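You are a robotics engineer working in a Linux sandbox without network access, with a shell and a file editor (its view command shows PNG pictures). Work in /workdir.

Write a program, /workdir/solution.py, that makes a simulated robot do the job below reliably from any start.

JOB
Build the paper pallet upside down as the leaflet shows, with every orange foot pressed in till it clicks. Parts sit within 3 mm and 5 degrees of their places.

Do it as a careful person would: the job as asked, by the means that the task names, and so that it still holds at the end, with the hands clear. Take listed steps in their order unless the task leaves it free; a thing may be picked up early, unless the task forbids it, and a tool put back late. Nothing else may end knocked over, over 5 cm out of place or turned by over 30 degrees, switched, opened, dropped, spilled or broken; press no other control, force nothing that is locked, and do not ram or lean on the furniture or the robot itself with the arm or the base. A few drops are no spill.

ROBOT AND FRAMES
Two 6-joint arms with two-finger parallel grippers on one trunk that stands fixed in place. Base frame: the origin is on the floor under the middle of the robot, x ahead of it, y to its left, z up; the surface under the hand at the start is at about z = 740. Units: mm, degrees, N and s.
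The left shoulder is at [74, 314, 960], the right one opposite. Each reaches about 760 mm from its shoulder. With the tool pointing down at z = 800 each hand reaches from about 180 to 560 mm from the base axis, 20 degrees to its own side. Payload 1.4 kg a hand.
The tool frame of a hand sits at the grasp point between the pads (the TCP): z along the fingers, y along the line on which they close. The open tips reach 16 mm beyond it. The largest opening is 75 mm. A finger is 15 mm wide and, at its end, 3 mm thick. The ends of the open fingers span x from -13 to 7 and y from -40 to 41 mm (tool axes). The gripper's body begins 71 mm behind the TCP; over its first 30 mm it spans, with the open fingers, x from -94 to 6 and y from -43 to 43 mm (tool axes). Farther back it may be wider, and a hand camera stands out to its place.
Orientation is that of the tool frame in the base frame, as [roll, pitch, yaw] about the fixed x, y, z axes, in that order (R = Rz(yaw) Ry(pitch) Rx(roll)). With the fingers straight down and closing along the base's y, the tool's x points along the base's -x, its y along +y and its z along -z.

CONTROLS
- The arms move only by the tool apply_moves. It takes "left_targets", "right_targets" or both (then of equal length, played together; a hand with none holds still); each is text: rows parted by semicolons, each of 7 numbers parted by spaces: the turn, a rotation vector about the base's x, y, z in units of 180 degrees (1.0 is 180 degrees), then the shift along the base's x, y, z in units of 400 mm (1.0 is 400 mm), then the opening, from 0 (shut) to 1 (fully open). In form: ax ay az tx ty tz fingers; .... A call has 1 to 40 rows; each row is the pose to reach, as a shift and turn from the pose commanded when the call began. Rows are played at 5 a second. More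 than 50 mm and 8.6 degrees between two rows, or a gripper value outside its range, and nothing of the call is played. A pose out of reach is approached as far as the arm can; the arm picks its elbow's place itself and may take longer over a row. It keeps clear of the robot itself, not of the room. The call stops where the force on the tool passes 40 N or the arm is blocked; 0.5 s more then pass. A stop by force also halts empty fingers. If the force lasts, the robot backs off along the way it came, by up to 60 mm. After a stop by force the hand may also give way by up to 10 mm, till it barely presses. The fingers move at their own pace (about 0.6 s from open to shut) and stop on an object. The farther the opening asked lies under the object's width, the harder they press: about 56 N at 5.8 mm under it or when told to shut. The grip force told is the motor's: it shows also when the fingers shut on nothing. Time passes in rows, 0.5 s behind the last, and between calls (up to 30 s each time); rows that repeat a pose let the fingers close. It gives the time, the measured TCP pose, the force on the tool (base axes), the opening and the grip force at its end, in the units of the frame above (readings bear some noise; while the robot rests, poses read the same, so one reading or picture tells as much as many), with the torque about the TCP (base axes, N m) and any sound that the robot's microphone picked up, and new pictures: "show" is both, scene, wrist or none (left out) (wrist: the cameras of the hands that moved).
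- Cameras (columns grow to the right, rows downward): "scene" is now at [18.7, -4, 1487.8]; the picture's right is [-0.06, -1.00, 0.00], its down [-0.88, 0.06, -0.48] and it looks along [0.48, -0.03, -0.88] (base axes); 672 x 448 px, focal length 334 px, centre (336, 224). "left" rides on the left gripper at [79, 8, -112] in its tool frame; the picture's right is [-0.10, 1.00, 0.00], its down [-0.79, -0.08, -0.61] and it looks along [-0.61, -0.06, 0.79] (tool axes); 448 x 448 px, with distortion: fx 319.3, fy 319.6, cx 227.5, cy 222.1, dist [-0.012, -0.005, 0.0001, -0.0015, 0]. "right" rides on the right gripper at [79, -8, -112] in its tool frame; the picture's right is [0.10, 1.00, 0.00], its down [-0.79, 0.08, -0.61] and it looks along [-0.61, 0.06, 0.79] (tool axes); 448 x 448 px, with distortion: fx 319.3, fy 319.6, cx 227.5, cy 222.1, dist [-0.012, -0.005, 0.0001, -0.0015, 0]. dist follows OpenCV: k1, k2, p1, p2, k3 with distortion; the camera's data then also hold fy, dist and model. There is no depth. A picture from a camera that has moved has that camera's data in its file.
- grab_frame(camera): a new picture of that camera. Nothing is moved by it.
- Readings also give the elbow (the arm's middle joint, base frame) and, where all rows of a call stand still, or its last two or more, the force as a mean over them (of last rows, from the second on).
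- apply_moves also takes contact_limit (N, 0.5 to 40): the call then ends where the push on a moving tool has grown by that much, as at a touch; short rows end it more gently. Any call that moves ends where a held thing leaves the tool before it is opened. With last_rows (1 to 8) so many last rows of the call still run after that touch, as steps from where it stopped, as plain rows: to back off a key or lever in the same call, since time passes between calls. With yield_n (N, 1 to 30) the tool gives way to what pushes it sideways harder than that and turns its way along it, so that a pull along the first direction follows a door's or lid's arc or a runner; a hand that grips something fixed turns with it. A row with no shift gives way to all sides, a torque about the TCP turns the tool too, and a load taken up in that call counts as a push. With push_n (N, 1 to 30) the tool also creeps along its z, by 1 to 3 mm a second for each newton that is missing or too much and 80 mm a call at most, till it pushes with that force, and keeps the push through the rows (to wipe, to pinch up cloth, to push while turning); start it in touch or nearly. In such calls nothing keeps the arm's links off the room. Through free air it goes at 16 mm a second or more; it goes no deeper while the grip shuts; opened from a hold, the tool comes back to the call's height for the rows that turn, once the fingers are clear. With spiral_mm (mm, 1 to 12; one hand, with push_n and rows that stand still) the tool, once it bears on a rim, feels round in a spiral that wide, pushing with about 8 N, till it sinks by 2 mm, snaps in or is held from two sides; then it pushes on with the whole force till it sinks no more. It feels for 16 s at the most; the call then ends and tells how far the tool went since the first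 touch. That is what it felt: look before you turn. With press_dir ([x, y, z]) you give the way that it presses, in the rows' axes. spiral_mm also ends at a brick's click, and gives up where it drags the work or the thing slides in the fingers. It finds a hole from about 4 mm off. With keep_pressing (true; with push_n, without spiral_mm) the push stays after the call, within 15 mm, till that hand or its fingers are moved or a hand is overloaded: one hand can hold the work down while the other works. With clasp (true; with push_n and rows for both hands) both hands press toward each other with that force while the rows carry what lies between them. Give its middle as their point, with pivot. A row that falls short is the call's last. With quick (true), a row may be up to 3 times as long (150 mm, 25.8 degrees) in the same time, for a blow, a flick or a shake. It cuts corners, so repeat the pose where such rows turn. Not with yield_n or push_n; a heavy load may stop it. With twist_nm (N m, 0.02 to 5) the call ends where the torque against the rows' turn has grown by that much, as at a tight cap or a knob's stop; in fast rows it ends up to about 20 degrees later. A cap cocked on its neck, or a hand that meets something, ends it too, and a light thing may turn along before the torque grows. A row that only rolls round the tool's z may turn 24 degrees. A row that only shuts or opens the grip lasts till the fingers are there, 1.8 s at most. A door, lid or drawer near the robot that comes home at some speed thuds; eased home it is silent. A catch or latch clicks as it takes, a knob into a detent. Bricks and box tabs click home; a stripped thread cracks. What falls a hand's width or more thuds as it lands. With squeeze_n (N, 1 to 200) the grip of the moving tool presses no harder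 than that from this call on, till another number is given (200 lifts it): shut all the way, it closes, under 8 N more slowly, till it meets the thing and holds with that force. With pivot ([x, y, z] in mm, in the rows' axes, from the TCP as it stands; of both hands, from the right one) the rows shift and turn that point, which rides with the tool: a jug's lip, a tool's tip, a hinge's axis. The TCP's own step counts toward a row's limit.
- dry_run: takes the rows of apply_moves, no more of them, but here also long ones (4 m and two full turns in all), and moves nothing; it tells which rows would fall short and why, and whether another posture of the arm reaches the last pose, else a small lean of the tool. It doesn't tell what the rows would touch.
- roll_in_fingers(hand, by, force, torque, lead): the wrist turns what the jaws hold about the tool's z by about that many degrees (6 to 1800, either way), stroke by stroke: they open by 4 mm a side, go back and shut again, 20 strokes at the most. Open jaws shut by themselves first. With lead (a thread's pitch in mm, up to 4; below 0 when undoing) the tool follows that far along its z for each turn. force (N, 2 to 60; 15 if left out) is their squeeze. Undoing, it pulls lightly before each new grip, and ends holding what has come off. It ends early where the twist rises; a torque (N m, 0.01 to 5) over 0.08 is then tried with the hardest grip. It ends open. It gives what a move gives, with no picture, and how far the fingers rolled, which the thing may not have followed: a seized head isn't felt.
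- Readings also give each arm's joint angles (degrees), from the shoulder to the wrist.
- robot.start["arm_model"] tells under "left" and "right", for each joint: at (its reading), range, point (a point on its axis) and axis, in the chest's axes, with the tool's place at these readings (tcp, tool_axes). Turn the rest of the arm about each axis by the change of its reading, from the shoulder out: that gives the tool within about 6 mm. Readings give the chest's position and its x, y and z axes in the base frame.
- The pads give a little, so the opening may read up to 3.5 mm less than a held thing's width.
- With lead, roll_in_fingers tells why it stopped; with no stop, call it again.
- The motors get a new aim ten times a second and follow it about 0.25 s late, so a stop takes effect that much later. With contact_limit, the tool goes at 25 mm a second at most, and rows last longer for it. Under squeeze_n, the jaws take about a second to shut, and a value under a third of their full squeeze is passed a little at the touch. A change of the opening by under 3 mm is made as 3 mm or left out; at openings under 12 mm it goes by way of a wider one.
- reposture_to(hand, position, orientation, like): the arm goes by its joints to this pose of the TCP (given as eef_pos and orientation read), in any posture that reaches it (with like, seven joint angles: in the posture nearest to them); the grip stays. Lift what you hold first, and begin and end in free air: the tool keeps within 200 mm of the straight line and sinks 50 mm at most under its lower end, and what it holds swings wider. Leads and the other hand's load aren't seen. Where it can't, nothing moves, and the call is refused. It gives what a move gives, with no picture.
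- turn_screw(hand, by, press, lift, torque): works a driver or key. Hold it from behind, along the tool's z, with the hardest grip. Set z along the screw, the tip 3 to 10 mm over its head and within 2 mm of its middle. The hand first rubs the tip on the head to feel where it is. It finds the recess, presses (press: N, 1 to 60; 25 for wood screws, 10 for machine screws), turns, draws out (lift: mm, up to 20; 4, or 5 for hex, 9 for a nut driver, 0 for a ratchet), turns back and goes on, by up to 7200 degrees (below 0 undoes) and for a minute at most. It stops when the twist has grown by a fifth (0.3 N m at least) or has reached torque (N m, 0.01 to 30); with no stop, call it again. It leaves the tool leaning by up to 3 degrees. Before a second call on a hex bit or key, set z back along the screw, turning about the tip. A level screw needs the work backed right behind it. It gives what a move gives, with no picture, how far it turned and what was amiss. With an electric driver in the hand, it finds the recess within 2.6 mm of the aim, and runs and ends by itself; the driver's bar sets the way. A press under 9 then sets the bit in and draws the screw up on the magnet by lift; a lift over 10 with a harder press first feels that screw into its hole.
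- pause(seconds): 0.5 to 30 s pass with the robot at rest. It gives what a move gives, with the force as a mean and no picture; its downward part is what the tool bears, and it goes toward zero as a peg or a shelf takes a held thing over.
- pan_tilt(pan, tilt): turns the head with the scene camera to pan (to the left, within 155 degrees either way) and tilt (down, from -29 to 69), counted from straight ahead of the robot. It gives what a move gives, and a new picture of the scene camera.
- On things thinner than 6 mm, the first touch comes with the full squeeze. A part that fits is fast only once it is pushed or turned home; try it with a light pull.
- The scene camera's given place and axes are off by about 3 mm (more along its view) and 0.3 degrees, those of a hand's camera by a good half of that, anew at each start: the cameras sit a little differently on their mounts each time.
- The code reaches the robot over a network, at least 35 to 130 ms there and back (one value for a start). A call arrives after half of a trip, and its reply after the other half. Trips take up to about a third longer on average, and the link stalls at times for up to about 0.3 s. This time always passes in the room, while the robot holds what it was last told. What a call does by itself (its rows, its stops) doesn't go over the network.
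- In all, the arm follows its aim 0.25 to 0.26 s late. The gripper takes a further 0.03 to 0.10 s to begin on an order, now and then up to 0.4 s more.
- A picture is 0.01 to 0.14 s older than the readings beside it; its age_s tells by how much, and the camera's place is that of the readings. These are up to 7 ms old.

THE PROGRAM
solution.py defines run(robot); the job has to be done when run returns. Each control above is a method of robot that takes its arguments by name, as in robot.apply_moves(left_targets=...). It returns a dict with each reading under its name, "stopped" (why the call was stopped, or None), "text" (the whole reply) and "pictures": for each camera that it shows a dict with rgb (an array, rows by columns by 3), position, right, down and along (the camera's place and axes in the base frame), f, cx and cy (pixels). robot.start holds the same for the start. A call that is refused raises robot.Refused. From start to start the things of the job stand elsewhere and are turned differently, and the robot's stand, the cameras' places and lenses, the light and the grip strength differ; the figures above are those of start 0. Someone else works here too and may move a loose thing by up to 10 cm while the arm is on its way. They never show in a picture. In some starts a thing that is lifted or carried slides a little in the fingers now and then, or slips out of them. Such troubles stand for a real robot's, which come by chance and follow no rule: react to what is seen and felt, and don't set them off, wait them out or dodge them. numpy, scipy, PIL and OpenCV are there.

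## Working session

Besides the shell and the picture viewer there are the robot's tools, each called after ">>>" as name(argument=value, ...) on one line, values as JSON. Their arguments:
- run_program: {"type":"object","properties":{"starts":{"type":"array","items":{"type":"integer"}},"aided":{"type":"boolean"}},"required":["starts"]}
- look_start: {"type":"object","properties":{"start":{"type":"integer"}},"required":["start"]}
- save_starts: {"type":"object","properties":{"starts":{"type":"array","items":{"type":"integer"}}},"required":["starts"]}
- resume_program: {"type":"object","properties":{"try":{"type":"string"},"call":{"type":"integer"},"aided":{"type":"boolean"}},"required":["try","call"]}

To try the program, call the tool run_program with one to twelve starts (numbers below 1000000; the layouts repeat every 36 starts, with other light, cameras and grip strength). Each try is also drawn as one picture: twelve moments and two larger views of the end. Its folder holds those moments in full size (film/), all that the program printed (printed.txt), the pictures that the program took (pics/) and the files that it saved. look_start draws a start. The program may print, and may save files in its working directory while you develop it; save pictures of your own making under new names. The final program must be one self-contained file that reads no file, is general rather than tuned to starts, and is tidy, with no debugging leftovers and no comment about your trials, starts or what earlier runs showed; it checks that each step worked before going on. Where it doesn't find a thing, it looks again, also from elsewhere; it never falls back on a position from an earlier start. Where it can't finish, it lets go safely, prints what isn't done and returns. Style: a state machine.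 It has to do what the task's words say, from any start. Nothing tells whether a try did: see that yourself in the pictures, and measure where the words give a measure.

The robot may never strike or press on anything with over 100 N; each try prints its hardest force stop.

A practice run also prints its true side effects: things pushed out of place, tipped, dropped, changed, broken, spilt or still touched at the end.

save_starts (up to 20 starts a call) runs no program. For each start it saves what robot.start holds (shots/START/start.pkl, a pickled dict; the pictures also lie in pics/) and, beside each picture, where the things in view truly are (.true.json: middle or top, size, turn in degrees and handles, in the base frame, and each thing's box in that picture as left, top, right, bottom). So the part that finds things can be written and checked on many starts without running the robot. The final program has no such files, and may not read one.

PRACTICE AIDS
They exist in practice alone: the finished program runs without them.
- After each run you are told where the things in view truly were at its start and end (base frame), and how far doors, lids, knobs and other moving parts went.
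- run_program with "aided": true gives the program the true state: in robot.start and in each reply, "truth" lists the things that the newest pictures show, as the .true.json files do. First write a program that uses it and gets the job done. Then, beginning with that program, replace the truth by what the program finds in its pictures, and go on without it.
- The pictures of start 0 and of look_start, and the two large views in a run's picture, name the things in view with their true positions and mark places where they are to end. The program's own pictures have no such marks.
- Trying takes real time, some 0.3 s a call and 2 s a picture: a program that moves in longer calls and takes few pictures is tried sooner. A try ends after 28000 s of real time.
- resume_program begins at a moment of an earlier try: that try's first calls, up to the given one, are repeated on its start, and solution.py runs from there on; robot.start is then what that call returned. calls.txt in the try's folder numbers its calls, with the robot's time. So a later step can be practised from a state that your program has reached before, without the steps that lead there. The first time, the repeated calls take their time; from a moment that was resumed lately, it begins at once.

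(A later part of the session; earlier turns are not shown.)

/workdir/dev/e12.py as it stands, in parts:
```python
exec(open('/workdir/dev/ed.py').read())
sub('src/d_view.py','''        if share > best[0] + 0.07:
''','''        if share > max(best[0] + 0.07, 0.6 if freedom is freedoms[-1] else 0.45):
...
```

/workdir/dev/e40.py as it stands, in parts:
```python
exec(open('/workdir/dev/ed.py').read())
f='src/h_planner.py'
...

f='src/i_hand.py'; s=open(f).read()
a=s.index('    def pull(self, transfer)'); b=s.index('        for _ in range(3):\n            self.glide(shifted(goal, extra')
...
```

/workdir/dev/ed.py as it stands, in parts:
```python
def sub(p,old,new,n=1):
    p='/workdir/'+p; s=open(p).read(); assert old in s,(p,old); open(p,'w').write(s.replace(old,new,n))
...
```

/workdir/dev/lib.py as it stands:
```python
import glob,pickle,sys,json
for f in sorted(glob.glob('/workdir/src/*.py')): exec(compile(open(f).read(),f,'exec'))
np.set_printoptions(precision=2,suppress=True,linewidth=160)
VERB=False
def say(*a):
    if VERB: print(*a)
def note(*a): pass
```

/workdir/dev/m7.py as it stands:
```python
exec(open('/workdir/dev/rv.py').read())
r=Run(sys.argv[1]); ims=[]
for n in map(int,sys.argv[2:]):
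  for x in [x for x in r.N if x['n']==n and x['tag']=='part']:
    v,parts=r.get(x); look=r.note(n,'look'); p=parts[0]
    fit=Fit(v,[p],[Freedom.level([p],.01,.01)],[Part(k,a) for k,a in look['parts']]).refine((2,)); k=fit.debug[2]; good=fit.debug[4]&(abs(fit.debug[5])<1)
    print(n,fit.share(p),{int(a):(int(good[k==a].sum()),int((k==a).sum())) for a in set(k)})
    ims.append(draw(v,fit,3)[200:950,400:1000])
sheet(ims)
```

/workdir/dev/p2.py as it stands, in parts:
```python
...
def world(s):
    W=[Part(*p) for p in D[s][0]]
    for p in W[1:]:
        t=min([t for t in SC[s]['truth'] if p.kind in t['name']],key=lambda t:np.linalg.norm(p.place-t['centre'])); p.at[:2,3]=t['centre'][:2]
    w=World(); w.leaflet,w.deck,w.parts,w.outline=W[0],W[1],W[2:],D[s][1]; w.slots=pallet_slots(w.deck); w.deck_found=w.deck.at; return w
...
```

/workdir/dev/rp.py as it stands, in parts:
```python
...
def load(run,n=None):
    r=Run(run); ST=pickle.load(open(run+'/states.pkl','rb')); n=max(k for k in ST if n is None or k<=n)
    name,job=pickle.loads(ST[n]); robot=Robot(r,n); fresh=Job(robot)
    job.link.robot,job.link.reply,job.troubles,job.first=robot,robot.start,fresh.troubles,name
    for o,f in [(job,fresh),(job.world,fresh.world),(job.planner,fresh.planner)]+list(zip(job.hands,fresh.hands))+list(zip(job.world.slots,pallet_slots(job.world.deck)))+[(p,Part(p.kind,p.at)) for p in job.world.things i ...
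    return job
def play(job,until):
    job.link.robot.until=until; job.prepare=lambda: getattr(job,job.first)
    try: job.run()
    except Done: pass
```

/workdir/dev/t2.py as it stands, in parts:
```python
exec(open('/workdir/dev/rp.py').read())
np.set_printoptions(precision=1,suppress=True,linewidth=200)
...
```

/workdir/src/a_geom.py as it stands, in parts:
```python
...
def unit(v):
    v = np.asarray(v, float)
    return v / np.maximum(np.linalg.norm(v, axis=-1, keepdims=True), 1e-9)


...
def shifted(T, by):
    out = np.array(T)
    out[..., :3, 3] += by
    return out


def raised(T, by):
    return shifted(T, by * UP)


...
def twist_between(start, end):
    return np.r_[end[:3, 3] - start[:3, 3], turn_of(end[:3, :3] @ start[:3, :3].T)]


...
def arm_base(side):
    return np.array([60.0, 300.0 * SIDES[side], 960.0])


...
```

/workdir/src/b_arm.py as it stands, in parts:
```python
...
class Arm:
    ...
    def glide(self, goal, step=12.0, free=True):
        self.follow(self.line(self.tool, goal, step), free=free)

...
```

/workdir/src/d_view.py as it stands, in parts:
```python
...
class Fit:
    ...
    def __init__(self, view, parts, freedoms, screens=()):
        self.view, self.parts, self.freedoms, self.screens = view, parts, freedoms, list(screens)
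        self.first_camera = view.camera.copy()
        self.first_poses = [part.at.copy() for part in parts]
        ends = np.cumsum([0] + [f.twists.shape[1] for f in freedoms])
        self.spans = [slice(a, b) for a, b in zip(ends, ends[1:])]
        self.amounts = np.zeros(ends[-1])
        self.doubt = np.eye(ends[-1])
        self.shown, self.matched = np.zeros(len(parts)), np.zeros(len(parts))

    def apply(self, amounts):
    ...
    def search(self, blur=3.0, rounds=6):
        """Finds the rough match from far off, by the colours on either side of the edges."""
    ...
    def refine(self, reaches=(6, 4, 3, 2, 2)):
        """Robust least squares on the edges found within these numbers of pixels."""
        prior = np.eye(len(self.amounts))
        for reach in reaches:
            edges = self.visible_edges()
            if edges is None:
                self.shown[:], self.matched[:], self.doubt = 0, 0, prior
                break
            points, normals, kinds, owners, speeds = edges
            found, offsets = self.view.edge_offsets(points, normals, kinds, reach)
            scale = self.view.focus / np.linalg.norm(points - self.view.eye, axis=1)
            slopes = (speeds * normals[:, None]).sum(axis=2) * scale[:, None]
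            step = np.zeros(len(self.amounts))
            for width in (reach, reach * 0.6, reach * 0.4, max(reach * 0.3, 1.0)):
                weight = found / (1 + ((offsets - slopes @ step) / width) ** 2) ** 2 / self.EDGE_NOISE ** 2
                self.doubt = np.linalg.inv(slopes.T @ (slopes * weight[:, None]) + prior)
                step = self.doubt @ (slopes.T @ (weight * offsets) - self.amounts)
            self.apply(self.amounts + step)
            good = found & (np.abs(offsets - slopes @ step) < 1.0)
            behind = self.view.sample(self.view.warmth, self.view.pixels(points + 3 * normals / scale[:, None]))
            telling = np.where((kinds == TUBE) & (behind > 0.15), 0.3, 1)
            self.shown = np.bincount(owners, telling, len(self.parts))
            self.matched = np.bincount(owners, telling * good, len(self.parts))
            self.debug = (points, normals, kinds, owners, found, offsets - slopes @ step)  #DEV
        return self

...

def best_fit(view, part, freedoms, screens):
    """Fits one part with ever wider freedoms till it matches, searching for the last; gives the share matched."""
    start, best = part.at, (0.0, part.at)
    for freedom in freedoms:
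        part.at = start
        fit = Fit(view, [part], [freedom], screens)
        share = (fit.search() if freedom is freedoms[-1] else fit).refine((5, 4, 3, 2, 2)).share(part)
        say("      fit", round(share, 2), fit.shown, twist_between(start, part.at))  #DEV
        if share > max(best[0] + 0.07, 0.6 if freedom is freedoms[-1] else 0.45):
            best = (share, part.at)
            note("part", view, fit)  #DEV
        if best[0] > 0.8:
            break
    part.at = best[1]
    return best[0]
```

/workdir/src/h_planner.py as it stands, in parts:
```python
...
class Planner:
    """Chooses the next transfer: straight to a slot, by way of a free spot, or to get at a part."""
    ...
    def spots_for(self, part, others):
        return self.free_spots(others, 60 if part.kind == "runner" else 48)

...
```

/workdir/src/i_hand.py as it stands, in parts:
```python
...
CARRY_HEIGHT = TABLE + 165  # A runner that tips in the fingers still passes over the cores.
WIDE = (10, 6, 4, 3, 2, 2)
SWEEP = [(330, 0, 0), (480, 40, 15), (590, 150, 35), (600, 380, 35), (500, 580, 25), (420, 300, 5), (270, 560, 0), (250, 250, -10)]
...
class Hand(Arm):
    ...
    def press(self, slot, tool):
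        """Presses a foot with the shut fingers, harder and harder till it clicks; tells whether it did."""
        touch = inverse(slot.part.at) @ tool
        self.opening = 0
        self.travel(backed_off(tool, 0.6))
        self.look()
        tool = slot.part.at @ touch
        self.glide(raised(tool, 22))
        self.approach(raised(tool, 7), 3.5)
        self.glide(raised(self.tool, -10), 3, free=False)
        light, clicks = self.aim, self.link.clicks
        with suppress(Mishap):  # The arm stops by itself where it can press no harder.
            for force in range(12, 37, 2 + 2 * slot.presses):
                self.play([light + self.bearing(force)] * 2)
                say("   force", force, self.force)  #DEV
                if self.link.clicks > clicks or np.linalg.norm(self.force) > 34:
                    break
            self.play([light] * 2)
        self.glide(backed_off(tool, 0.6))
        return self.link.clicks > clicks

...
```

```bash
cd /workdir && awk '$1>=76 && $1<=135' runs/038_start116/log.txt | grep -v "room\|look d" | cut -c1-170 | head -90; python dev/m7.py runs/038_start116 85 87 89
```

```text
76 == check
77       fit 0.97 [48.7] [ 0.   0.1 -0.2  0.   0.   0. ]
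77       truth [381.0, 126.0, 780.0] tilt 0 mine-truth [-0.8  0.6 -0.2] my tilt 0.0 deck [489.0, -34.0] -90.0
77 == survey
79 deck 0.7717420727549893 0.9478260869565217
79    world [489.0, -34.0, 750.0] -90.0 [0.2 1.3] missing [0, 0, 0] bad []
79 == plan
79 PLAN core right [317.7  51.8 770. ] -> [ 379.1 -192.6  780. ] slot a16 l-8 s0 k0 0.2
79 == sight
81 == take
81    found [-0.2 -0.9  0.   0.   0.  -0. ] gap 8.1
84    approach [-0.2 -0.9 -1.4]
85    gripped 42.2
87       fit 0.67 [40.3] [-0.8  0.5 -1.  -0.4  0.5  0. ]
87       fit 0.79 [34.7] [-5.3 -0.9  6.4 -0.5 -2.  -0. ]
87 == seat
89       fit 0.72 [29.8] [ 0.7  0.3 -0.4 -0.  -0.1 -0. ]
89       fit 0.64 [30.1] [ 0.9  0.9 -0.8  0.7  0.1  0. ]
89    way [-1.  -0.2  0. ] [ 1.   0.1 -0.1]
91       fit 0.76 [29.1] [ 0.  -0.  -0.2  0.1  0.   0. ]
91       fit 0.77 [29.1] [ 0.2  0.1 -0.2  0.3 -0.   0.1]
91    hover 0 miss [ 0.4 -0.8  0.8  0.4 -0.   0. ] error [ 0.5 -0.3  1.2  0.3 -0.1 -0.4] [ 0.3 -0.3  1.9]
91       truth [380.0, -194.0, 793.0] tilt 10 mine-truth [-4.4 -1.7  5.7] my tilt 12.1 deck [489.0, -34.0] -90.0
93       fit 0.81 [28.8] [-0.2 -0.  -0.1 -0.1  0.  -0. ]
93    peck 0 [ 3.5  0.8 16.8 -0.3 -1.  -0. ] [16.8 16.7] [-5.1 -1.1 11.8]
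93       truth [385.0, -192.0, 790.0] tilt 1 mine-truth [-1.4 -1.3  6.8] my tilt 1.0 deck [490.0, -34.0] -90.0
95       fit 0.79 [29.1] [ 0.1 -0.1  0.3 -0.   0.  -0. ]
95       fit 0.73 [29.1] [0.4 0.2 0.1 0.2 0.  0. ]
95    hover 1 miss [-0.8 -1.3  0.9  0.1 -0.2  0. ] error [ 0.7 -0.4  1.8  0.2 -0.3 -0.1] [ 0.1 -2.   3.1]
95       truth [378.0, -195.0, 793.0] tilt 10 mine-truth [-3.5 -2.5  5.8] my tilt 12.3 deck [490.0, -34.0] -90.0
97       fit 0.8 [28.8] [-0.1 -0.1  0.3  0.4 -1.2 -0. ]
97       fit 0.8 [28.8] [-0.2 -0.1  0.4  0.4 -1.3 -0. ]
97    peck 1 [ 0.8 -0.8 16.9 -0.  -1.5  0. ] [16.9 16.9] [-4.5 -0.5 10.2]
97       truth [383.0, -193.0, 790.0] tilt 0 mine-truth [-2.  -1.9  6.9] my tilt 1.5 deck [490.0, -34.0] -90.0
99       fit 0.7 [28.8] [ 0.2  0.4  0.1  0.3 -0.2  0. ]
99       fit 0.71 [28.8] [ 0.3  0.4  0.   0.4 -0.2  0.1]
99    hover 2 miss [ 0.4  0.1 -0.5  0.4 -0.5  0. ] error [ 0.6 -0.2  1.3  0.2 -0.3 -0.3] [ 1.1 -0.8  0.9]
99       truth [382.0, -192.0, 792.0] tilt 11 mine-truth [-2.9 -2.9  5.4] my tilt 12.5 deck [490.0, -34.0] -90.0
101       fit 0.85 [28.8] [-0.  -0.1 -0.3  0.1 -0.3 -0. ]
101    peck 2 [ 6.   1.2 16.6  0.1 -1.4 -0. ] [16.6 16.6] [-4.9 -0.6 11.1]
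101       truth [388.0, -191.0, 790.0] tilt 0 mine-truth [-1.7 -2.1  6.6] my tilt 1.4 deck [490.0, -34.0] -90.0
103       fit 0.76 [28.8] [-0.4 -0.2  0.3 -0.2  0.3 -0. ]
103       fit 0.76 [28.8] [-0.5 -0.3  0.4 -0.3  0.3 -0. ]
103    hover 3 miss [ 0.1 -1.6  0.1  0.1  0.1  0. ] error [ 1.4 -0.9  1.3  0.4 -0.2 -0.4] [0.3 0.6 1.6]
103       truth [378.0, -192.0, 792.0] tilt 10 mine-truth [-3.2 -3.   6. ] my tilt 11.9 deck [490.0, -34.0] -90.0
105       fit 0.81 [28.8] [-0.  -0.1  0.3  0.6 -1.7  0. ]
105    peck 3 [ 1.1 -0.1 16.8 -0.  -2.4 -0. ] [16.9 16.8] [-4.8 -1.7 10.5]
105       truth [384.0, -192.0, 790.0] tilt 1 mine-truth [-2.5 -1.3  6.8] my tilt 2.4 deck [490.0, -33.0] -90.0
107       fit 0.79 [28.8] [ 0.2  0.1  0.1  0.1 -0.1  0. ]
107       fit 0.78 [28.8] [ 0.6  0.5 -0.1  0.4 -0.2  0.1]
107    hover 4 miss [-1.1 -0.7  0.2  0.2 -0.2  0. ] error [ 0.5 -0.9  1.2  0.2 -0.1 -0.2] [ 1.5 -0.2  1.7]
107       truth [380.0, -196.0, 792.0] tilt 11 mine-truth [-3.8 -2.2  6.1] my tilt 12.2 deck [490.0, -33.0] -90.0
109       fit 0.62 [27.5] [ 0.6  0.2  0.3  1.  -4.6 -0.1]
109       fit 0.82 [26.8] [-0.1  0.1  1.2  1.  -5.7 -0.2]
109    peck 4 [-0.8 -0.6 17.2  1.2 -5.7 -0. ] [17.3 17. ] [-5.9 -1.  10.3]
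109       truth [382.0, -192.0, 788.0] tilt 5 mine-truth [-2.1 -2.   9.2] my tilt 5.8 deck [490.0, -33.0] -90.0
111       fit 0.76 [27.8] [ 0.6 -0.5  0.3  0.1 -1.2 -0.1]
111       fit 0.58 [26.8] [-1.1  0.6  0.6  1.8  0.6  0.3]
111    hover 5 miss [ 0.7 -0.4  0.   0.1 -1.2 -0. ] error [ 0.1 -0.2  0.9  0.1 -0.1 -0.4] [-0.3 -1.1  2.6]
111       truth [383.0, -189.0, 790.0] tilt 12 mine-truth [-3.8 -2.6  7.8] my tilt 13.2 deck [490.0, -33.0] -90.0
113       fit 0.71 [27.8] [-0.5 -0.   0.7 -0.   0.2  0. ]
113       fit 0.69 [27.8] [-0.5  1.3  0.4  2.1  0.4 -0.1]
113    peck 5 [ 7.   2.7 19.4 -0.5 -1.  -0. ] [19.4 19.4] [-3.9 -1.  11.1]
113       truth [390.0, -189.0, 790.0] tilt 1 mine-truth [-2.5 -1.7  9.4] my tilt 1.1 deck [490.0, -33.0] -90.0
115       fit 0.77 [27.8] [-0.1  0.1 -0.1  0.1 -0.3  0. ]
115       fit 0.78 [27.8] [-0.   0.1 -0.1  0.3 -0.4  0. ]
115    hover 6 miss [ 1.3  0.3  1.6  0.5 -0.6  0. ] error [ 1.3  0.3  2.3  0.3 -0.3 -0. ] [-0.1 -0.4  0.4]
115       truth [378.0, -193.0, 791.0] tilt 11 mine-truth [-4.3 -1.9  8.4] my tilt 12.7 deck [490.0, -33.0] -90.0
117       fit 0.44 [26.6] [ 2.   1.3 -3.1  1.1 -3.2 -0.1]
117       fit 0.62 [26.5] [  1.8   0.3   0.8   3.9 -11.9  -0.2]
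117    peck 6 [ -6.1  -3.6  13.4   3.2 -11.   -0. ] [14.  12.8] [-4.4 -1.7  7.1]
117       truth [376.0, -195.0, 784.0] tilt 12 mine-truth [-1.7 -1.9  9.4] my tilt 11.5 deck [490.0, -33.0] -90.0
117 TROUBLE a core does not go in
117 == recover
118 == set_aside
120       fit 0.63 [34.1] [ 0.7  1.4 -0.4  0.9 -0.6  0.4]
120       fit 0.69 [61.1] [ 0.6 -0.3 -4.9  3.9 -5.3  2. ]
122       fit 0.3 [33.5] [-0.6  3.   0.7 -0.1  1.1  0. ]
122       fit 0.98 [31.5] [ -6.9   0.3 -11.7   1.   -4.4  -0.3]
122    down [-12.1   1.5   6.5   1.6  -2.6  -0.8] 5.4
124       fit 0.96 [36.4] [-0.1 -0.2 -0.2 -0.1 -0.1 -0. ]
124    look IMPLAUSIBLE d4/53 [-1.1 -1.4 -1.1 -0.2  0.2 -0.1]
126       fit 0.96 [36.4] [-0.2  0.   0.2 -0.  -0.  -0. ]
126    down [ 5.8 14.2  5.9  4.7 -2.6 -0.4] 4.0
127    CALL apply_moves {} {'heard': 'thud, thud'}
128    CALL apply_moves {} {'right hand out of reach, approached as far as the arm can': 'row 1 (row 1: joint 4 at its end (1 is at the shoulder); short by 9.0 mm and 1.0
128 TROUBLE the right arm stopped: out of reach
128 == recover
129 == survey
131 deck 24.73196361261455 0.9646017699115044
87 0.6699751861042184 {6: (30, 41), 7: (11, 21)}
87 0.818443804034582 {6: (16, 37), 7: (18, 18)}
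89 0.7569444444444442 {6: (16, 36), 7: (17, 18)}
```

View /workdir/dev/a.png

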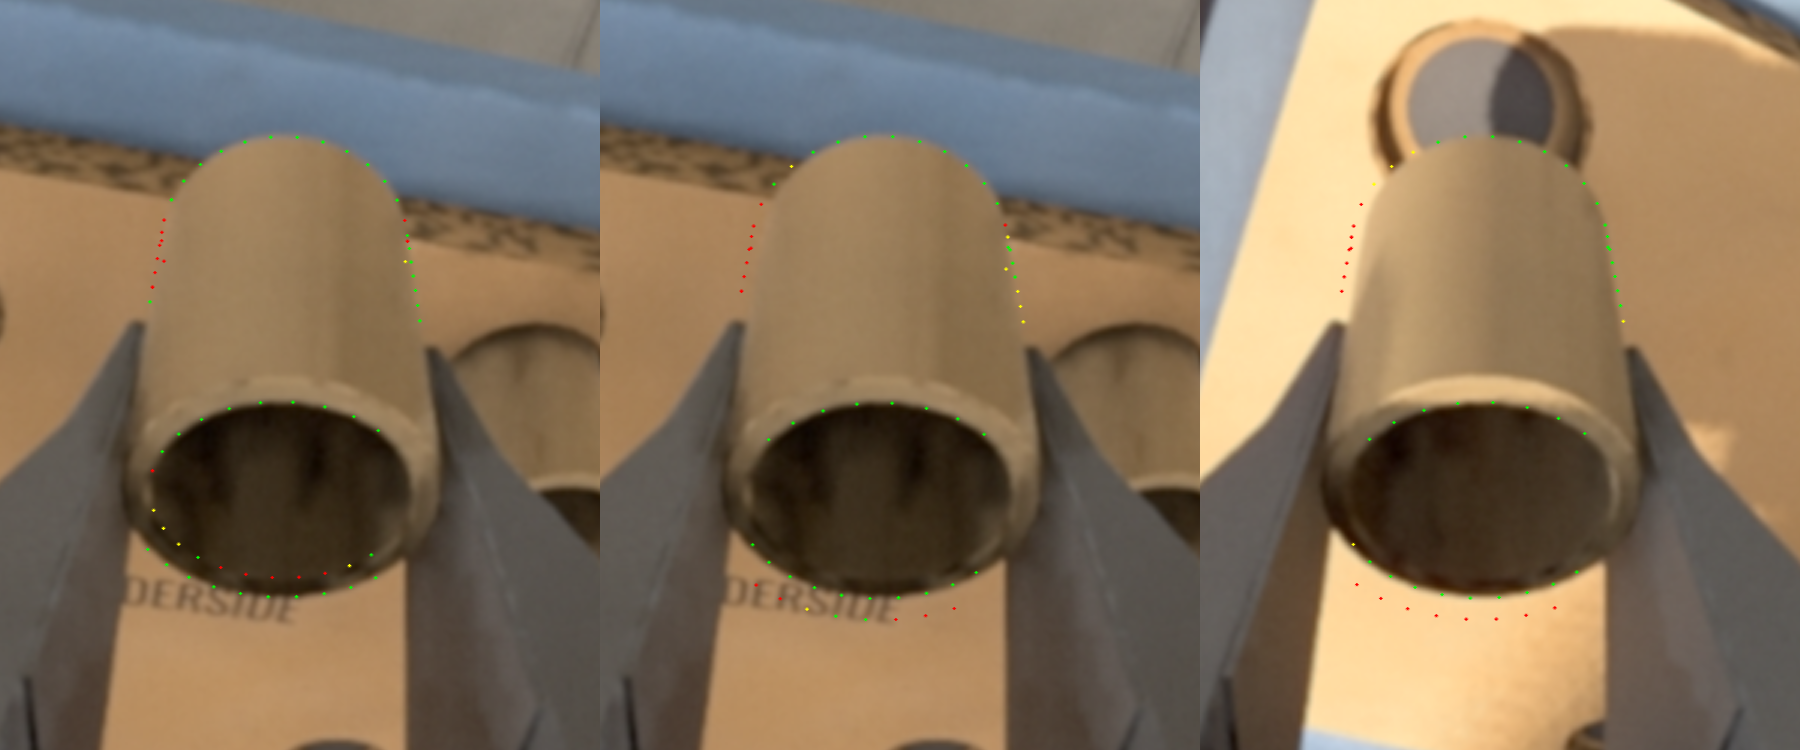

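```bash
cd /workdir && cat > dev/t4.py <<'E'
exec(open('/workdir/dev/lib.py').read())
import re
np.set_printoptions(precision=1,suppress=True,linewidth=200)
for d in sorted(glob.glob('runs/0[23]*_start*')):
    if int(d.split('/')[1][:3])<int(sys.argv[1]): continue
    try: L=open(d+'/log.txt').read().splitlines(); N,C=pickle.load(open(d+'/notes.pkl','rb'))
    except Exception as e: continue
    P=[x for x in N if x['tag']=='part']
    for a,b in zip(P,P[1:]):
        if a['n']==b['n'] and a['parts'][0][0]==b['parts'][0][0]:
            tw=twist_between(a['parts'][0][1],b['parts'][0][1])
            if np.linalg.norm(tw[:3])<3 or np.linalg.norm(tw[:3])>40: continue
            h=[(int((x['found']&(abs(x['off'])<1)).sum()),len(x['off'])) for x in (a,b)]
            n=a['n']; sh=[re.search(r'fit (\S+)',l)[1] for l in L if l.startswith('%d       fit'%n)]
            st=[l.split()[2] for l in L if ' == ' in l and int(l.split()[0])<n][-1]
            tr=[l for l in L if 'mine-truth' in l and n<=int(l.split()[0])<n+8]
            print(d[5:],n,st,a['parts'][0][0],sh,h,'LOWER' if h[1][0]<h[0][0] else '',tw[:3],re.search(r'mine-truth (\[.*?\])',tr[0])[1] if tr else '')
E
python dev/t4.py 25 | cut -c1-170
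```

```text
025_start39 187 seat runner ['0.26', '0.54'] [(31, 118), (67, 123)]  [ 1.7  1.2 -4. ] [ 2.6  0.  -0.6]
025_start44 184 set_down core ['0.35', '0.59'] [(7, 10), (11, 13)]  [ 1.2 -3.1 -0.5] 
025_start50 51 seat core ['0.19', '0.81'] [(13, 36), (38, 52)]  [-2.  -1.7  4.8] [-1.2 -1.9  3.1]
025_start50 213 seat runner ['0.13', '0.79'] [(14, 110), (107, 136)]  [  0.3   0.2 -21.4] [ 0.8  0.5 -0.1]
025_start50 268 set_aside runner ['0.37', '0.82'] [(46, 126), (108, 131)]  [5.5 2.9 3.7] 
025_start51 134 seat core ['0.68', '0.82'] [(27, 41), (30, 40)]  [ 2.6 -5.1 -1.4] [ 3.9 -8.1 -2.9]
025_start52 55 seat core ['0.66', '0.79'] [(26, 34), (20, 30)] LOWER [-0.8 -0.9  6.7] [0.5 0.5 5.6]
025_start52 353 set_down foot ['0.76', '0.95'] [(29, 38), (36, 38)]  [ 0.  -0.1 -4.4] 
025_start53 231 check runner ['0.22', '0.98'] [(36, 161), (115, 117)]  [-24.2  -3.6 -19.4] [15.5  1.3 -0.9]
025_start54 150 set_down core ['0.37', '0.47'] [(10, 10), (16, 30)]  [ 0.6 -0.6  5.5] 
025_start60 87 seat core ['0.67', '0.77'] [(31, 40), (26, 38)] LOWER [-1.3 -0.5  3.8] [1.8 0.5 1.9]
025_start63 211 seat runner ['0.58', '0.66'] [(35, 60), (41, 62)]  [ 0.7 -0.4 -4.1] [ 1.4 -0.3 -8.2]
025_start63 327 seat foot ['0.76', '0.95'] [(42, 55), (53, 56)]  [ 2.3 -3.4 -0.1] [ 2.  -5.1 -0.3]
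029_start50 51 seat core ['0.66', '0.75'] [(44, 55), (30, 50)] LOWER [-5.4 -1.4  5.7] [-3.1 -0.8  4.5]
029_start53 66 seat core ['0.76', '0.84'] [(29, 35), (26, 35)] LOWER [2.6 4.1 9.2] [3.6 2.5 9.4]
029_start53 70 seat core ['0.41', '0.56'] [(15, 50), (18, 46)]  [ 4.4  7.7 -9.4] [ 6.1 11.3 -4. ]
029_start61 198 seat runner ['0.66', '0.74'] [(72, 109), (84, 114)]  [ 3.6 -0.4 -0.2] [ 1.  -1.4  0.6]
029_start64 347 take foot ['0.77', '0.87'] [(17, 22), (26, 30)]  [-1.1  1.   5.4] 
029_start64 473 set_down foot ['0.79', '0.93'] [(19, 24), (28, 30)]  [1.1 4.5 1.3] 
029_start65 95 seat core ['0.68', '0.86'] [(46, 58), (41, 55)] LOWER [-2.5 -0.5  3.5] [-0.6 -0.4  3. ]
029_start65 193 seat runner ['0.26', '0.55'] [(23, 89), (73, 132)]  [ 5.6  1.2 -7.7] [ 6.  -1.1 -2.1]
029_start66 136 seat core ['0.51', '0.92'] [(19, 44), (39, 48)]  [-0.2  0.4 -6.3] [ 2.  -2.2 -0.2]
029_start71 185 take runner ['0.5', '0.79'] [(58, 116), (99, 125)]  [ 9.3 -2.1 -2. ] [ 2.4 -0.9  0.4]
029_start71 264 take foot ['0.73', '0.89'] [(16, 22), (25, 28)]  [-0.7 -0.9  5.3] 
029_start71 276 sight core ['0.57', '0.57', '0.55', '0.57', '0.57', '0.55', '0.33', '0.28', '0.3', '0.22', '0.25', '0.54', '0.09', '0.13', '0.54', '0.11', '0.12', '0.57',
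029_start71 276 sight core ['0.57', '0.57', '0.55', '0.57', '0.57', '0.55', '0.33', '0.28', '0.3', '0.22', '0.25', '0.54', '0.09', '0.13', '0.54', '0.11', '0.12', '0.57',
029_start71 276 sight core ['0.57', '0.57', '0.55', '0.57', '0.57', '0.55', '0.33', '0.28', '0.3', '0.22', '0.25', '0.54', '0.09', '0.13', '0.54', '0.11', '0.12', '0.57',
029_start71 276 sight core ['0.57', '0.57', '0.55', '0.57', '0.57', '0.55', '0.33', '0.28', '0.3', '0.22', '0.25', '0.54', '0.09', '0.13', '0.54', '0.11', '0.12', '0.57',
029_start71 276 sight core ['0.57', '0.57', '0.55', '0.57', '0.57', '0.55', '0.33', '0.28', '0.3', '0.22', '0.25', '0.54', '0.09', '0.13', '0.54', '0.11', '0.12', '0.57',
029_start71 276 sight core ['0.57', '0.57', '0.55', '0.57', '0.57', '0.55', '0.33', '0.28', '0.3', '0.22', '0.25', '0.54', '0.09', '0.13', '0.54', '0.11', '0.12', '0.57',
029_start71 276 sight core ['0.57', '0.57', '0.55', '0.57', '0.57', '0.55', '0.33', '0.28', '0.3', '0.22', '0.25', '0.54', '0.09', '0.13', '0.54', '0.11', '0.12', '0.57',
029_start71 276 sight core ['0.57', '0.57', '0.55', '0.57', '0.57', '0.55', '0.33', '0.28', '0.3', '0.22', '0.25', '0.54', '0.09', '0.13', '0.54', '0.11', '0.12', '0.57',
029_start71 276 sight core ['0.57', '0.57', '0.55', '0.57', '0.57', '0.55', '0.33', '0.28', '0.3', '0.22', '0.25', '0.54', '0.09', '0.13', '0.54', '0.11', '0.12', '0.57',
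029_start71 276 sight core ['0.57', '0.57', '0.55', '0.57', '0.57', '0.55', '0.33', '0.28', '0.3', '0.22', '0.25', '0.54', '0.09', '0.13', '0.54', '0.11', '0.12', '0.57',
029_start71 276 sight core ['0.57', '0.57', '0.55', '0.57', '0.57', '0.55', '0.33', '0.28', '0.3', '0.22', '0.25', '0.54', '0.09', '0.13', '0.54', '0.11', '0.12', '0.57',
029_start71 276 sight core ['0.57', '0.57', '0.55', '0.57', '0.57', '0.55', '0.33', '0.28', '0.3', '0.22', '0.25', '0.54', '0.09', '0.13', '0.54', '0.11', '0.12', '0.57',
029_start71 276 sight core ['0.57', '0.57', '0.55', '0.57', '0.57', '0.55', '0.33', '0.28', '0.3', '0.22', '0.25', '0.54', '0.09', '0.13', '0.54', '0.11', '0.12', '0.57',
029_start71 276 sight core ['0.57', '0.57', '0.55', '0.57', '0.57', '0.55', '0.33', '0.28', '0.3', '0.22', '0.25', '0.54', '0.09', '0.13', '0.54', '0.11', '0.12', '0.57',
029_start71 276 sight core ['0.57', '0.57', '0.55', '0.57', '0.57', '0.55', '0.33', '0.28', '0.3', '0.22', '0.25', '0.54', '0.09', '0.13', '0.54', '0.11', '0.12', '0.57',
029_start71 276 sight core ['0.57', '0.57', '0.55', '0.57', '0.57', '0.55', '0.33', '0.28', '0.3', '0.22', '0.25', '0.54', '0.09', '0.13', '0.54', '0.11', '0.12', '0.57',
029_start71 276 sight core ['0.57', '0.57', '0.55', '0.57', '0.57', '0.55', '0.33', '0.28', '0.3', '0.22', '0.25', '0.54', '0.09', '0.13', '0.54', '0.11', '0.12', '0.57',
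029_start71 276 sight core ['0.57', '0.57', '0.55', '0.57', '0.57', '0.55', '0.33', '0.28', '0.3', '0.22', '0.25', '0.54', '0.09', '0.13', '0.54', '0.11', '0.12', '0.57',
029_start71 276 sight core ['0.57', '0.57', '0.55', '0.57', '0.57', '0.55', '0.33', '0.28', '0.3', '0.22', '0.25', '0.54', '0.09', '0.13', '0.54', '0.11', '0.12', '0.57',
029_start71 276 sight core ['0.57', '0.57', '0.55', '0.57', '0.57', '0.55', '0.33', '0.28', '0.3', '0.22', '0.25', '0.54', '0.09', '0.13', '0.54', '0.11', '0.12', '0.57',
029_start71 276 sight core ['0.57', '0.57', '0.55', '0.57', '0.57', '0.55', '0.33', '0.28', '0.3', '0.22', '0.25', '0.54', '0.09', '0.13', '0.54', '0.11', '0.12', '0.57',
029_start71 276 sight core ['0.57', '0.57', '0.55', '0.57', '0.57', '0.55', '0.33', '0.28', '0.3', '0.22', '0.25', '0.54', '0.09', '0.13', '0.54', '0.11', '0.12', '0.57',
029_start71 276 sight core ['0.57', '0.57', '0.55', '0.57', '0.57', '0.55', '0.33', '0.28', '0.3', '0.22', '0.25', '0.54', '0.09', '0.13', '0.54', '0.11', '0.12', '0.57',
029_start71 276 sight core ['0.57', '0.57', '0.55', '0.57', '0.57', '0.55', '0.33', '0.28', '0.3', '0.22', '0.25', '0.54', '0.09', '0.13', '0.54', '0.11', '0.12', '0.57',
029_start71 276 sight core ['0.57', '0.57', '0.55', '0.57', '0.57', '0.55', '0.33', '0.28', '0.3', '0.22', '0.25', '0.54', '0.09', '0.13', '0.54', '0.11', '0.12', '0.57',
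029_start71 276 sight core ['0.57', '0.57', '0.55', '0.57', '0.57', '0.55', '0.33', '0.28', '0.3', '0.22', '0.25', '0.54', '0.09', '0.13', '0.54', '0.11', '0.12', '0.57',
029_start71 276 sight core ['0.57', '0.57', '0.55', '0.57', '0.57', '0.55', '0.33', '0.28', '0.3', '0.22', '0.25', '0.54', '0.09', '0.13', '0.54', '0.11', '0.12', '0.57',
029_start71 276 sight core ['0.57', '0.57', '0.55', '0.57', '0.57', '0.55', '0.33', '0.28', '0.3', '0.22', '0.25', '0.54', '0.09', '0.13', '0.54', '0.11', '0.12', '0.57',
029_start71 276 sight core ['0.57', '0.57', '0.55', '0.57', '0.57', '0.55', '0.33', '0.28', '0.3', '0.22', '0.25', '0.54', '0.09', '0.13', '0.54', '0.11', '0.12', '0.57',
029_start71 276 sight core ['0.57', '0.57', '0.55', '0.57', '0.57', '0.55', '0.33', '0.28', '0.3', '0.22', '0.25', '0.54', '0.09', '0.13', '0.54', '0.11', '0.12', '0.57',
029_start71 276 sight core ['0.57', '0.57', '0.55', '0.57', '0.57', '0.55', '0.33', '0.28', '0.3', '0.22', '0.25', '0.54', '0.09', '0.13', '0.54', '0.11', '0.12', '0.57',
029_start71 276 sight core ['0.57', '0.57', '0.55', '0.57', '0.57', '0.55', '0.33', '0.28', '0.3', '0.22', '0.25', '0.54', '0.09', '0.13', '0.54', '0.11', '0.12', '0.57',
029_start71 276 sight core ['0.57', '0.57', '0.55', '0.57', '0.57', '0.55', '0.33', '0.28', '0.3', '0.22', '0.25', '0.54', '0.09', '0.13', '0.54', '0.11', '0.12', '0.57',
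029_start71 276 sight core ['0.57', '0.57', '0.55', '0.57', '0.57', '0.55', '0.33', '0.28', '0.3', '0.22', '0.25', '0.54', '0.09', '0.13', '0.54', '0.11', '0.12', '0.57',
029_start71 276 sight core ['0.57', '0.57', '0.55', '0.57', '0.57', '0.55', '0.33', '0.28', '0.3', '0.22', '0.25', '0.54', '0.09', '0.13', '0.54', '0.11', '0.12', '0.57',
029_start71 276 sight core ['0.57', '0.57', '0.55', '0.57', '0.57', '0.55', '0.33', '0.28', '0.3', '0.22', '0.25', '0.54', '0.09', '0.13', '0.54', '0.11', '0.12', '0.57',
029_start71 276 sight core ['0.57', '0.57', '0.55', '0.57', '0.57', '0.55', '0.33', '0.28', '0.3', '0.22', '0.25', '0.54', '0.09', '0.13', '0.54', '0.11', '0.12', '0.57',
029_start71 276 sight core ['0.57', '0.57', '0.55', '0.57', '0.57', '0.55', '0.33', '0.28', '0.3', '0.22', '0.25', '0.54', '0.09', '0.13', '0.54', '0.11', '0.12', '0.57',
029_start71 276 sight core ['0.57', '0.57', '0.55', '0.57', '0.57', '0.55', '0.33', '0.28', '0.3', '0.22', '0.25', '0.54', '0.09', '0.13', '0.54', '0.11', '0.12', '0.57',
029_start71 276 sight core ['0.57', '0.57', '0.55', '0.57', '0.57', '0.55', '0.33', '0.28', '0.3', '0.22', '0.25', '0.54', '0.09', '0.13', '0.54', '0.11', '0.12', '0.57',
029_start71 276 sight core ['0.57', '0.57', '0.55', '0.57', '0.57', '0.55', '0.33', '0.28', '0.3', '0.22', '0.25', '0.54', '0.09', '0.13', '0.54', '0.11', '0.12', '0.57',
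029_start71 276 sight core ['0.57', '0.57', '0.55', '0.57', '0.57', '0.55', '0.33', '0.28', '0.3', '0.22', '0.25', '0.54', '0.09', '0.13', '0.54', '0.11', '0.12', '0.57',
029_start71 276 sight core ['0.57', '0.57', '0.55', '0.57', '0.57', '0.55', '0.33', '0.28', '0.3', '0.22', '0.25', '0.54', '0.09', '0.13', '0.54', '0.11', '0.12', '0.57',
029_start71 276 sight core ['0.57', '0.57', '0.55', '0.57', '0.57', '0.55', '0.33', '0.28', '0.3', '0.22', '0.25', '0.54', '0.09', '0.13', '0.54', '0.11', '0.12', '0.57',
029_start71 276 sight core ['0.57', '0.57', '0.55', '0.57', '0.57', '0.55', '0.33', '0.28', '0.3', '0.22', '0.25', '0.54', '0.09', '0.13', '0.54', '0.11', '0.12', '0.57',
029_start71 276 sight core ['0.57', '0.57', '0.55', '0.57', '0.57', '0.55', '0.33', '0.28', '0.3', '0.22', '0.25', '0.54', '0.09', '0.13', '0.54', '0.11', '0.12', '0.57',
029_start71 276 sight core ['0.57', '0.57', '0.55', '0.57', '0.57', '0.55', '0.33', '0.28', '0.3', '0.22', '0.25', '0.54', '0.09', '0.13', '0.54', '0.11', '0.12', '0.57',
029_start71 281 sight core ['0.07', '0.1', '0.52'] [(8, 64), (23, 56)]  [ 6.7 -0.5  3.5] 
029_start71 293 sight runner ['0.68', '0.83'] [(69, 101), (83, 100)]  [-6.9  1.1  9. ] 
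030_start71 428 take foot ['0.48', '0.62'] [(11, 23), (25, 40)]  [ 2.4  2.6 -0.1] 
030_start89 456 seat foot ['0.63', '0.93'] [(34, 54), (50, 54)]  [ 0.1 -0.2 -3. ] [-0.4 -0.3  1. ]
030_start99 87 seat core ['0.59', '0.7'] [(27, 38), (23, 37)] LOWER [-0.9 -0.2  3.2] [2.4 0.4 2.8]
031_start80 24 seat runner ['0.71', '0.79'] [(71, 100), (79, 100)]  [ 3.8 -0.1 -0.1] [ 2.7  0.6 -0.7]
033_start110 99 seat core ['0.66', '0.77'] [(27, 37), (25, 37)] LOWER [-0.5  0.9  3.6] [ 1.2 -1.8  2.2]
033_start110 197 seat runner ['0.46', '0.62'] [(61, 134), (64, 103)]  [ -8.7  -1.7 -17.2] [ -6.5  -0.7 -15.3]
033_start110 214 check runner ['0.45', '0.73', '0.45', '0.73', '0.46', '0.73'] [(119, 162), (69, 152)] LOWER [-25.4   1.3  -0.6] [ 4.2 -0.2  2.2]
033_start110 214 check runner ['0.45', '0.73', '0.45', '0.73', '0.46', '0.73'] [(69, 152), (119, 162)]  [25.4 -1.3  0.6] [ 4.2 -0.2  2.2]
033_start110 214 check runner ['0.45', '0.73', '0.45', '0.73', '0.46', '0.73'] [(119, 162), (71, 153)] LOWER [-17.5   0.3   0.9] [ 4.2 -0.2  2.2]
033_start110 214 check runner ['0.45', '0.73', '0.45', '0.73', '0.46', '0.73'] [(71, 153), (119, 162)]  [17.5 -0.3 -0.9] [ 4.2 -0.2  2.2]
033_start113 376 set_down foot ['0.72', '0.79'] [(23, 32), (31, 39)]  [ 3.7 -0.2 -3.2] 
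033_start118 68 seat core ['0.73', '0.83'] [(26, 33), (24, 34)] LOWER [-3.6 -2.   8.7] [-1.7  0.8  7. ]
038_start116 87 take core ['0.67', '0.79'] [(41, 62), (33, 55)] LOWER [-4.5 -1.3  7.4] [-4.4 -1.7  5.7]
038_start135 79 seat core ['0.67', '0.75'] [(46, 61), (40, 59)] LOWER [-2.4  1.1  3.8] [-1.3  1.   2.7]
038_start141 378 sight foot ['0.5', '0.72', '0.34', '0.57', '0.7', '0.39', '0.06', '0.08', '0.71'] [(19, 38), (29, 40)]  [0.7 1.3 6.7] 
038_start141 378 sight foot ['0.5', '0.72', '0.34', '0.57', '0.7', '0.39', '0.06', '0.08', '0.71'] [(29, 40), (21, 37)] LOWER [ 0.7 -2.5 -6.7] 
038_start141 378 sight foot ['0.5', '0.72', '0.34', '0.57', '0.7', '0.39', '0.06', '0.08', '0.71'] [(21, 37), (28, 40)]  [-0.7  1.7  6.6] 
038_start141 378 sight foot ['0.5', '0.72', '0.34', '0.57', '0.7', '0.39', '0.06', '0.08', '0.71'] [(28, 40), (35, 49)]  [ 3.7 -8.4  1.2] 
038_start152 152 seat core ['0.55', '0.98'] [(21, 45), (45, 47)]  [ 0.3 -0.2 -5.5] [ 2.1 -0.1 -0.6]
038_start168 131 seat core ['0.67', '0.79'] [(47, 62), (45, 60)] LOWER [-2.9  1.5  2.3] [-0.4  1.   1.4]
038_start175 413 set_down foot ['0.54', '0.75'] [(13, 24), (24, 32)]  [  4.3   0.3 -11.8] 
038_start179 228 take runner ['0.64', '0.73'] [(68, 106), (83, 113)]  [ 6.4  0.2 -1. ] [ 6.3  1.5 -0.8]
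```

```bash
cd /workdir && python - <<'E'
exec(open('dev/ed.py').read())
sub('src/d_view.py',"""        self.shown, self.matched = np.zeros(len(parts)), np.zeros(len(parts))
""","""        self.shown, self.matched, self.hits = np.zeros(len(parts)), np.zeros(len(parts)), 0
""")
sub('src/d_view.py',"""                self.shown[:], self.matched[:], self.doubt = 0, 0, prior
""","""                self.shown[:], self.matched[:], self.hits, self.doubt = 0, 0, 0, prior
""")
sub('src/d_view.py',"""            self.matched = np.bincount(owners, telling * good, len(self.parts))
""","""            self.matched, self.hits = np.bincount(owners, telling * good, len(self.parts)), good.sum()
""")
sub('src/d_view.py',"""    start, best = part.at, (0.0, part.at)
    for freedom in freedoms:""","""    start, best, hits = part.at, (0.0, part.at), 0
    for freedom in freedoms:""")
sub('src/d_view.py',"""        if share > max(best[0] + 0.07, 0.6 if freedom is freedoms[-1] else 0.45):
            best = (share, part.at)
""","""        if share > max(best[0] + 0.07, 0.6 if freedom is freedoms[-1] else 0.45) and fit.hits > 1.13 * hits:
            best, hits = (share, part.at), fit.hits
""")
sub('src/i_hand.py',"""        tool = slot.part.at @ touch
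        self.glide(raised(tool, 22))
""","""        middle = slot.part.at @ touch
        tool = shifted(middle, TIP_CREEP * unit((arm_base(self.side) - slot.part.place) * [1, 1, 0]))
        self.glide(raised(tool, 22))
""")
sub('src/i_hand.py',"""                say("   force", force, self.force)  #DEV
                if self.link.clicks > clicks or np.linalg.norm(self.force) > 34:
""","""                say("   force", force, self.force, (self.tool - middle)[:3, 3])  #DEV
                slid = np.linalg.norm((self.tool - middle)[:3, 3] / [10, 10, 14]) > 1
                if self.link.clicks > clicks or slid or np.linalg.norm(self.force) > 34:
""")
sub('src/i_hand.py',"""WIDE = (10""","""TIP_CREEP = 7.0  # The fingertips creep outward by so much as they bear on a foot.
WIDE = (10""")
E
cat > dev/t5.py <<'E'
exec(open('/workdir/dev/rp.py').read())
np.set_printoptions(precision=1,suppress=True,linewidth=200)
_bf=best_fit
import re
src=open('/workdir/src/d_view.py').read(); exec(src[src.index('def best_fit'):].replace('1.13','0'))
job=load('runs/038_start116',79)
say=lambda *a: None
_sa=Planner.set_aside
def sa(self,hand,grasp):
    t=_sa(self,hand,grasp); others=[x for x in self.world.things if x is not hand.held]
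    print('spots',self.spots_for(hand.held,others)); print('aside',t and (t.goal[:3,3],t.goal[:3,2],t.put[:3,2],t.cost)); print(self.world.outline); print([(p.kind,p.place) for p in others]); return t
Planner.set_aside=sa
play(job,119)
E
python dev/t5.py; python dev/ov.py runs/038_start116 79,120,122,124,131 0.8
```

```text
Trouble: a core does not go in
spots [(array([ 426., -492.,  740.]), np.float64(67.5996294450941)), (array([412., 220., 740.]), np.float64(52.59874856686034)), (array([412., 300., 740.]), np.float64(72.0)), (array([ 622., -600.,  740.]), np.float64(50.0)), (array([ 538., -464.,  740.]), np.float64(48.84922554294732)), (array([510., 314., 740.]), np.float64(50.575531920155356)), (array([636., 520., 740.]), np.float64(70.0)), (array([622., 530., 740.]), np.float64(60.0))]
aside None
[[1030.  620.  740.]
 [1030. -680.  740.]
 [ 310. -680.  740.]
 [ 310.  620.  740.]]
[('deck', array([489.3, -32.4, 750. ])), ('leaflet', array([871.6,  63.9, 870.4])), ('foot', array([572.9, 240.5, 761. ])), ('foot', array([721. , 436.4, 761. ])), ('foot', array([464.5, 393.5, 761. ])), ('foot', array([570.8, 372.7, 761. ])), ('foot', array([708.4, 317.3, 761. ])), ('runner', array([ 485. , -292.8,  748. ])), ('runner', array([ 536.7, -385.8,  748. ])), ('runner', array([ 493.8, -569. ,  748. ])), ('core', array([352.6, 466.8, 770. ])), ('core', array([420.8, 477. , 770. ])), ('core', array([380.1, 127.6, 780. ])), ('core', array([486. , 235.4, 770. ])), ('core', array([704.3, 222.9, 770. ])), ('foot', array([513. , 507.8, 761.4]))]
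```

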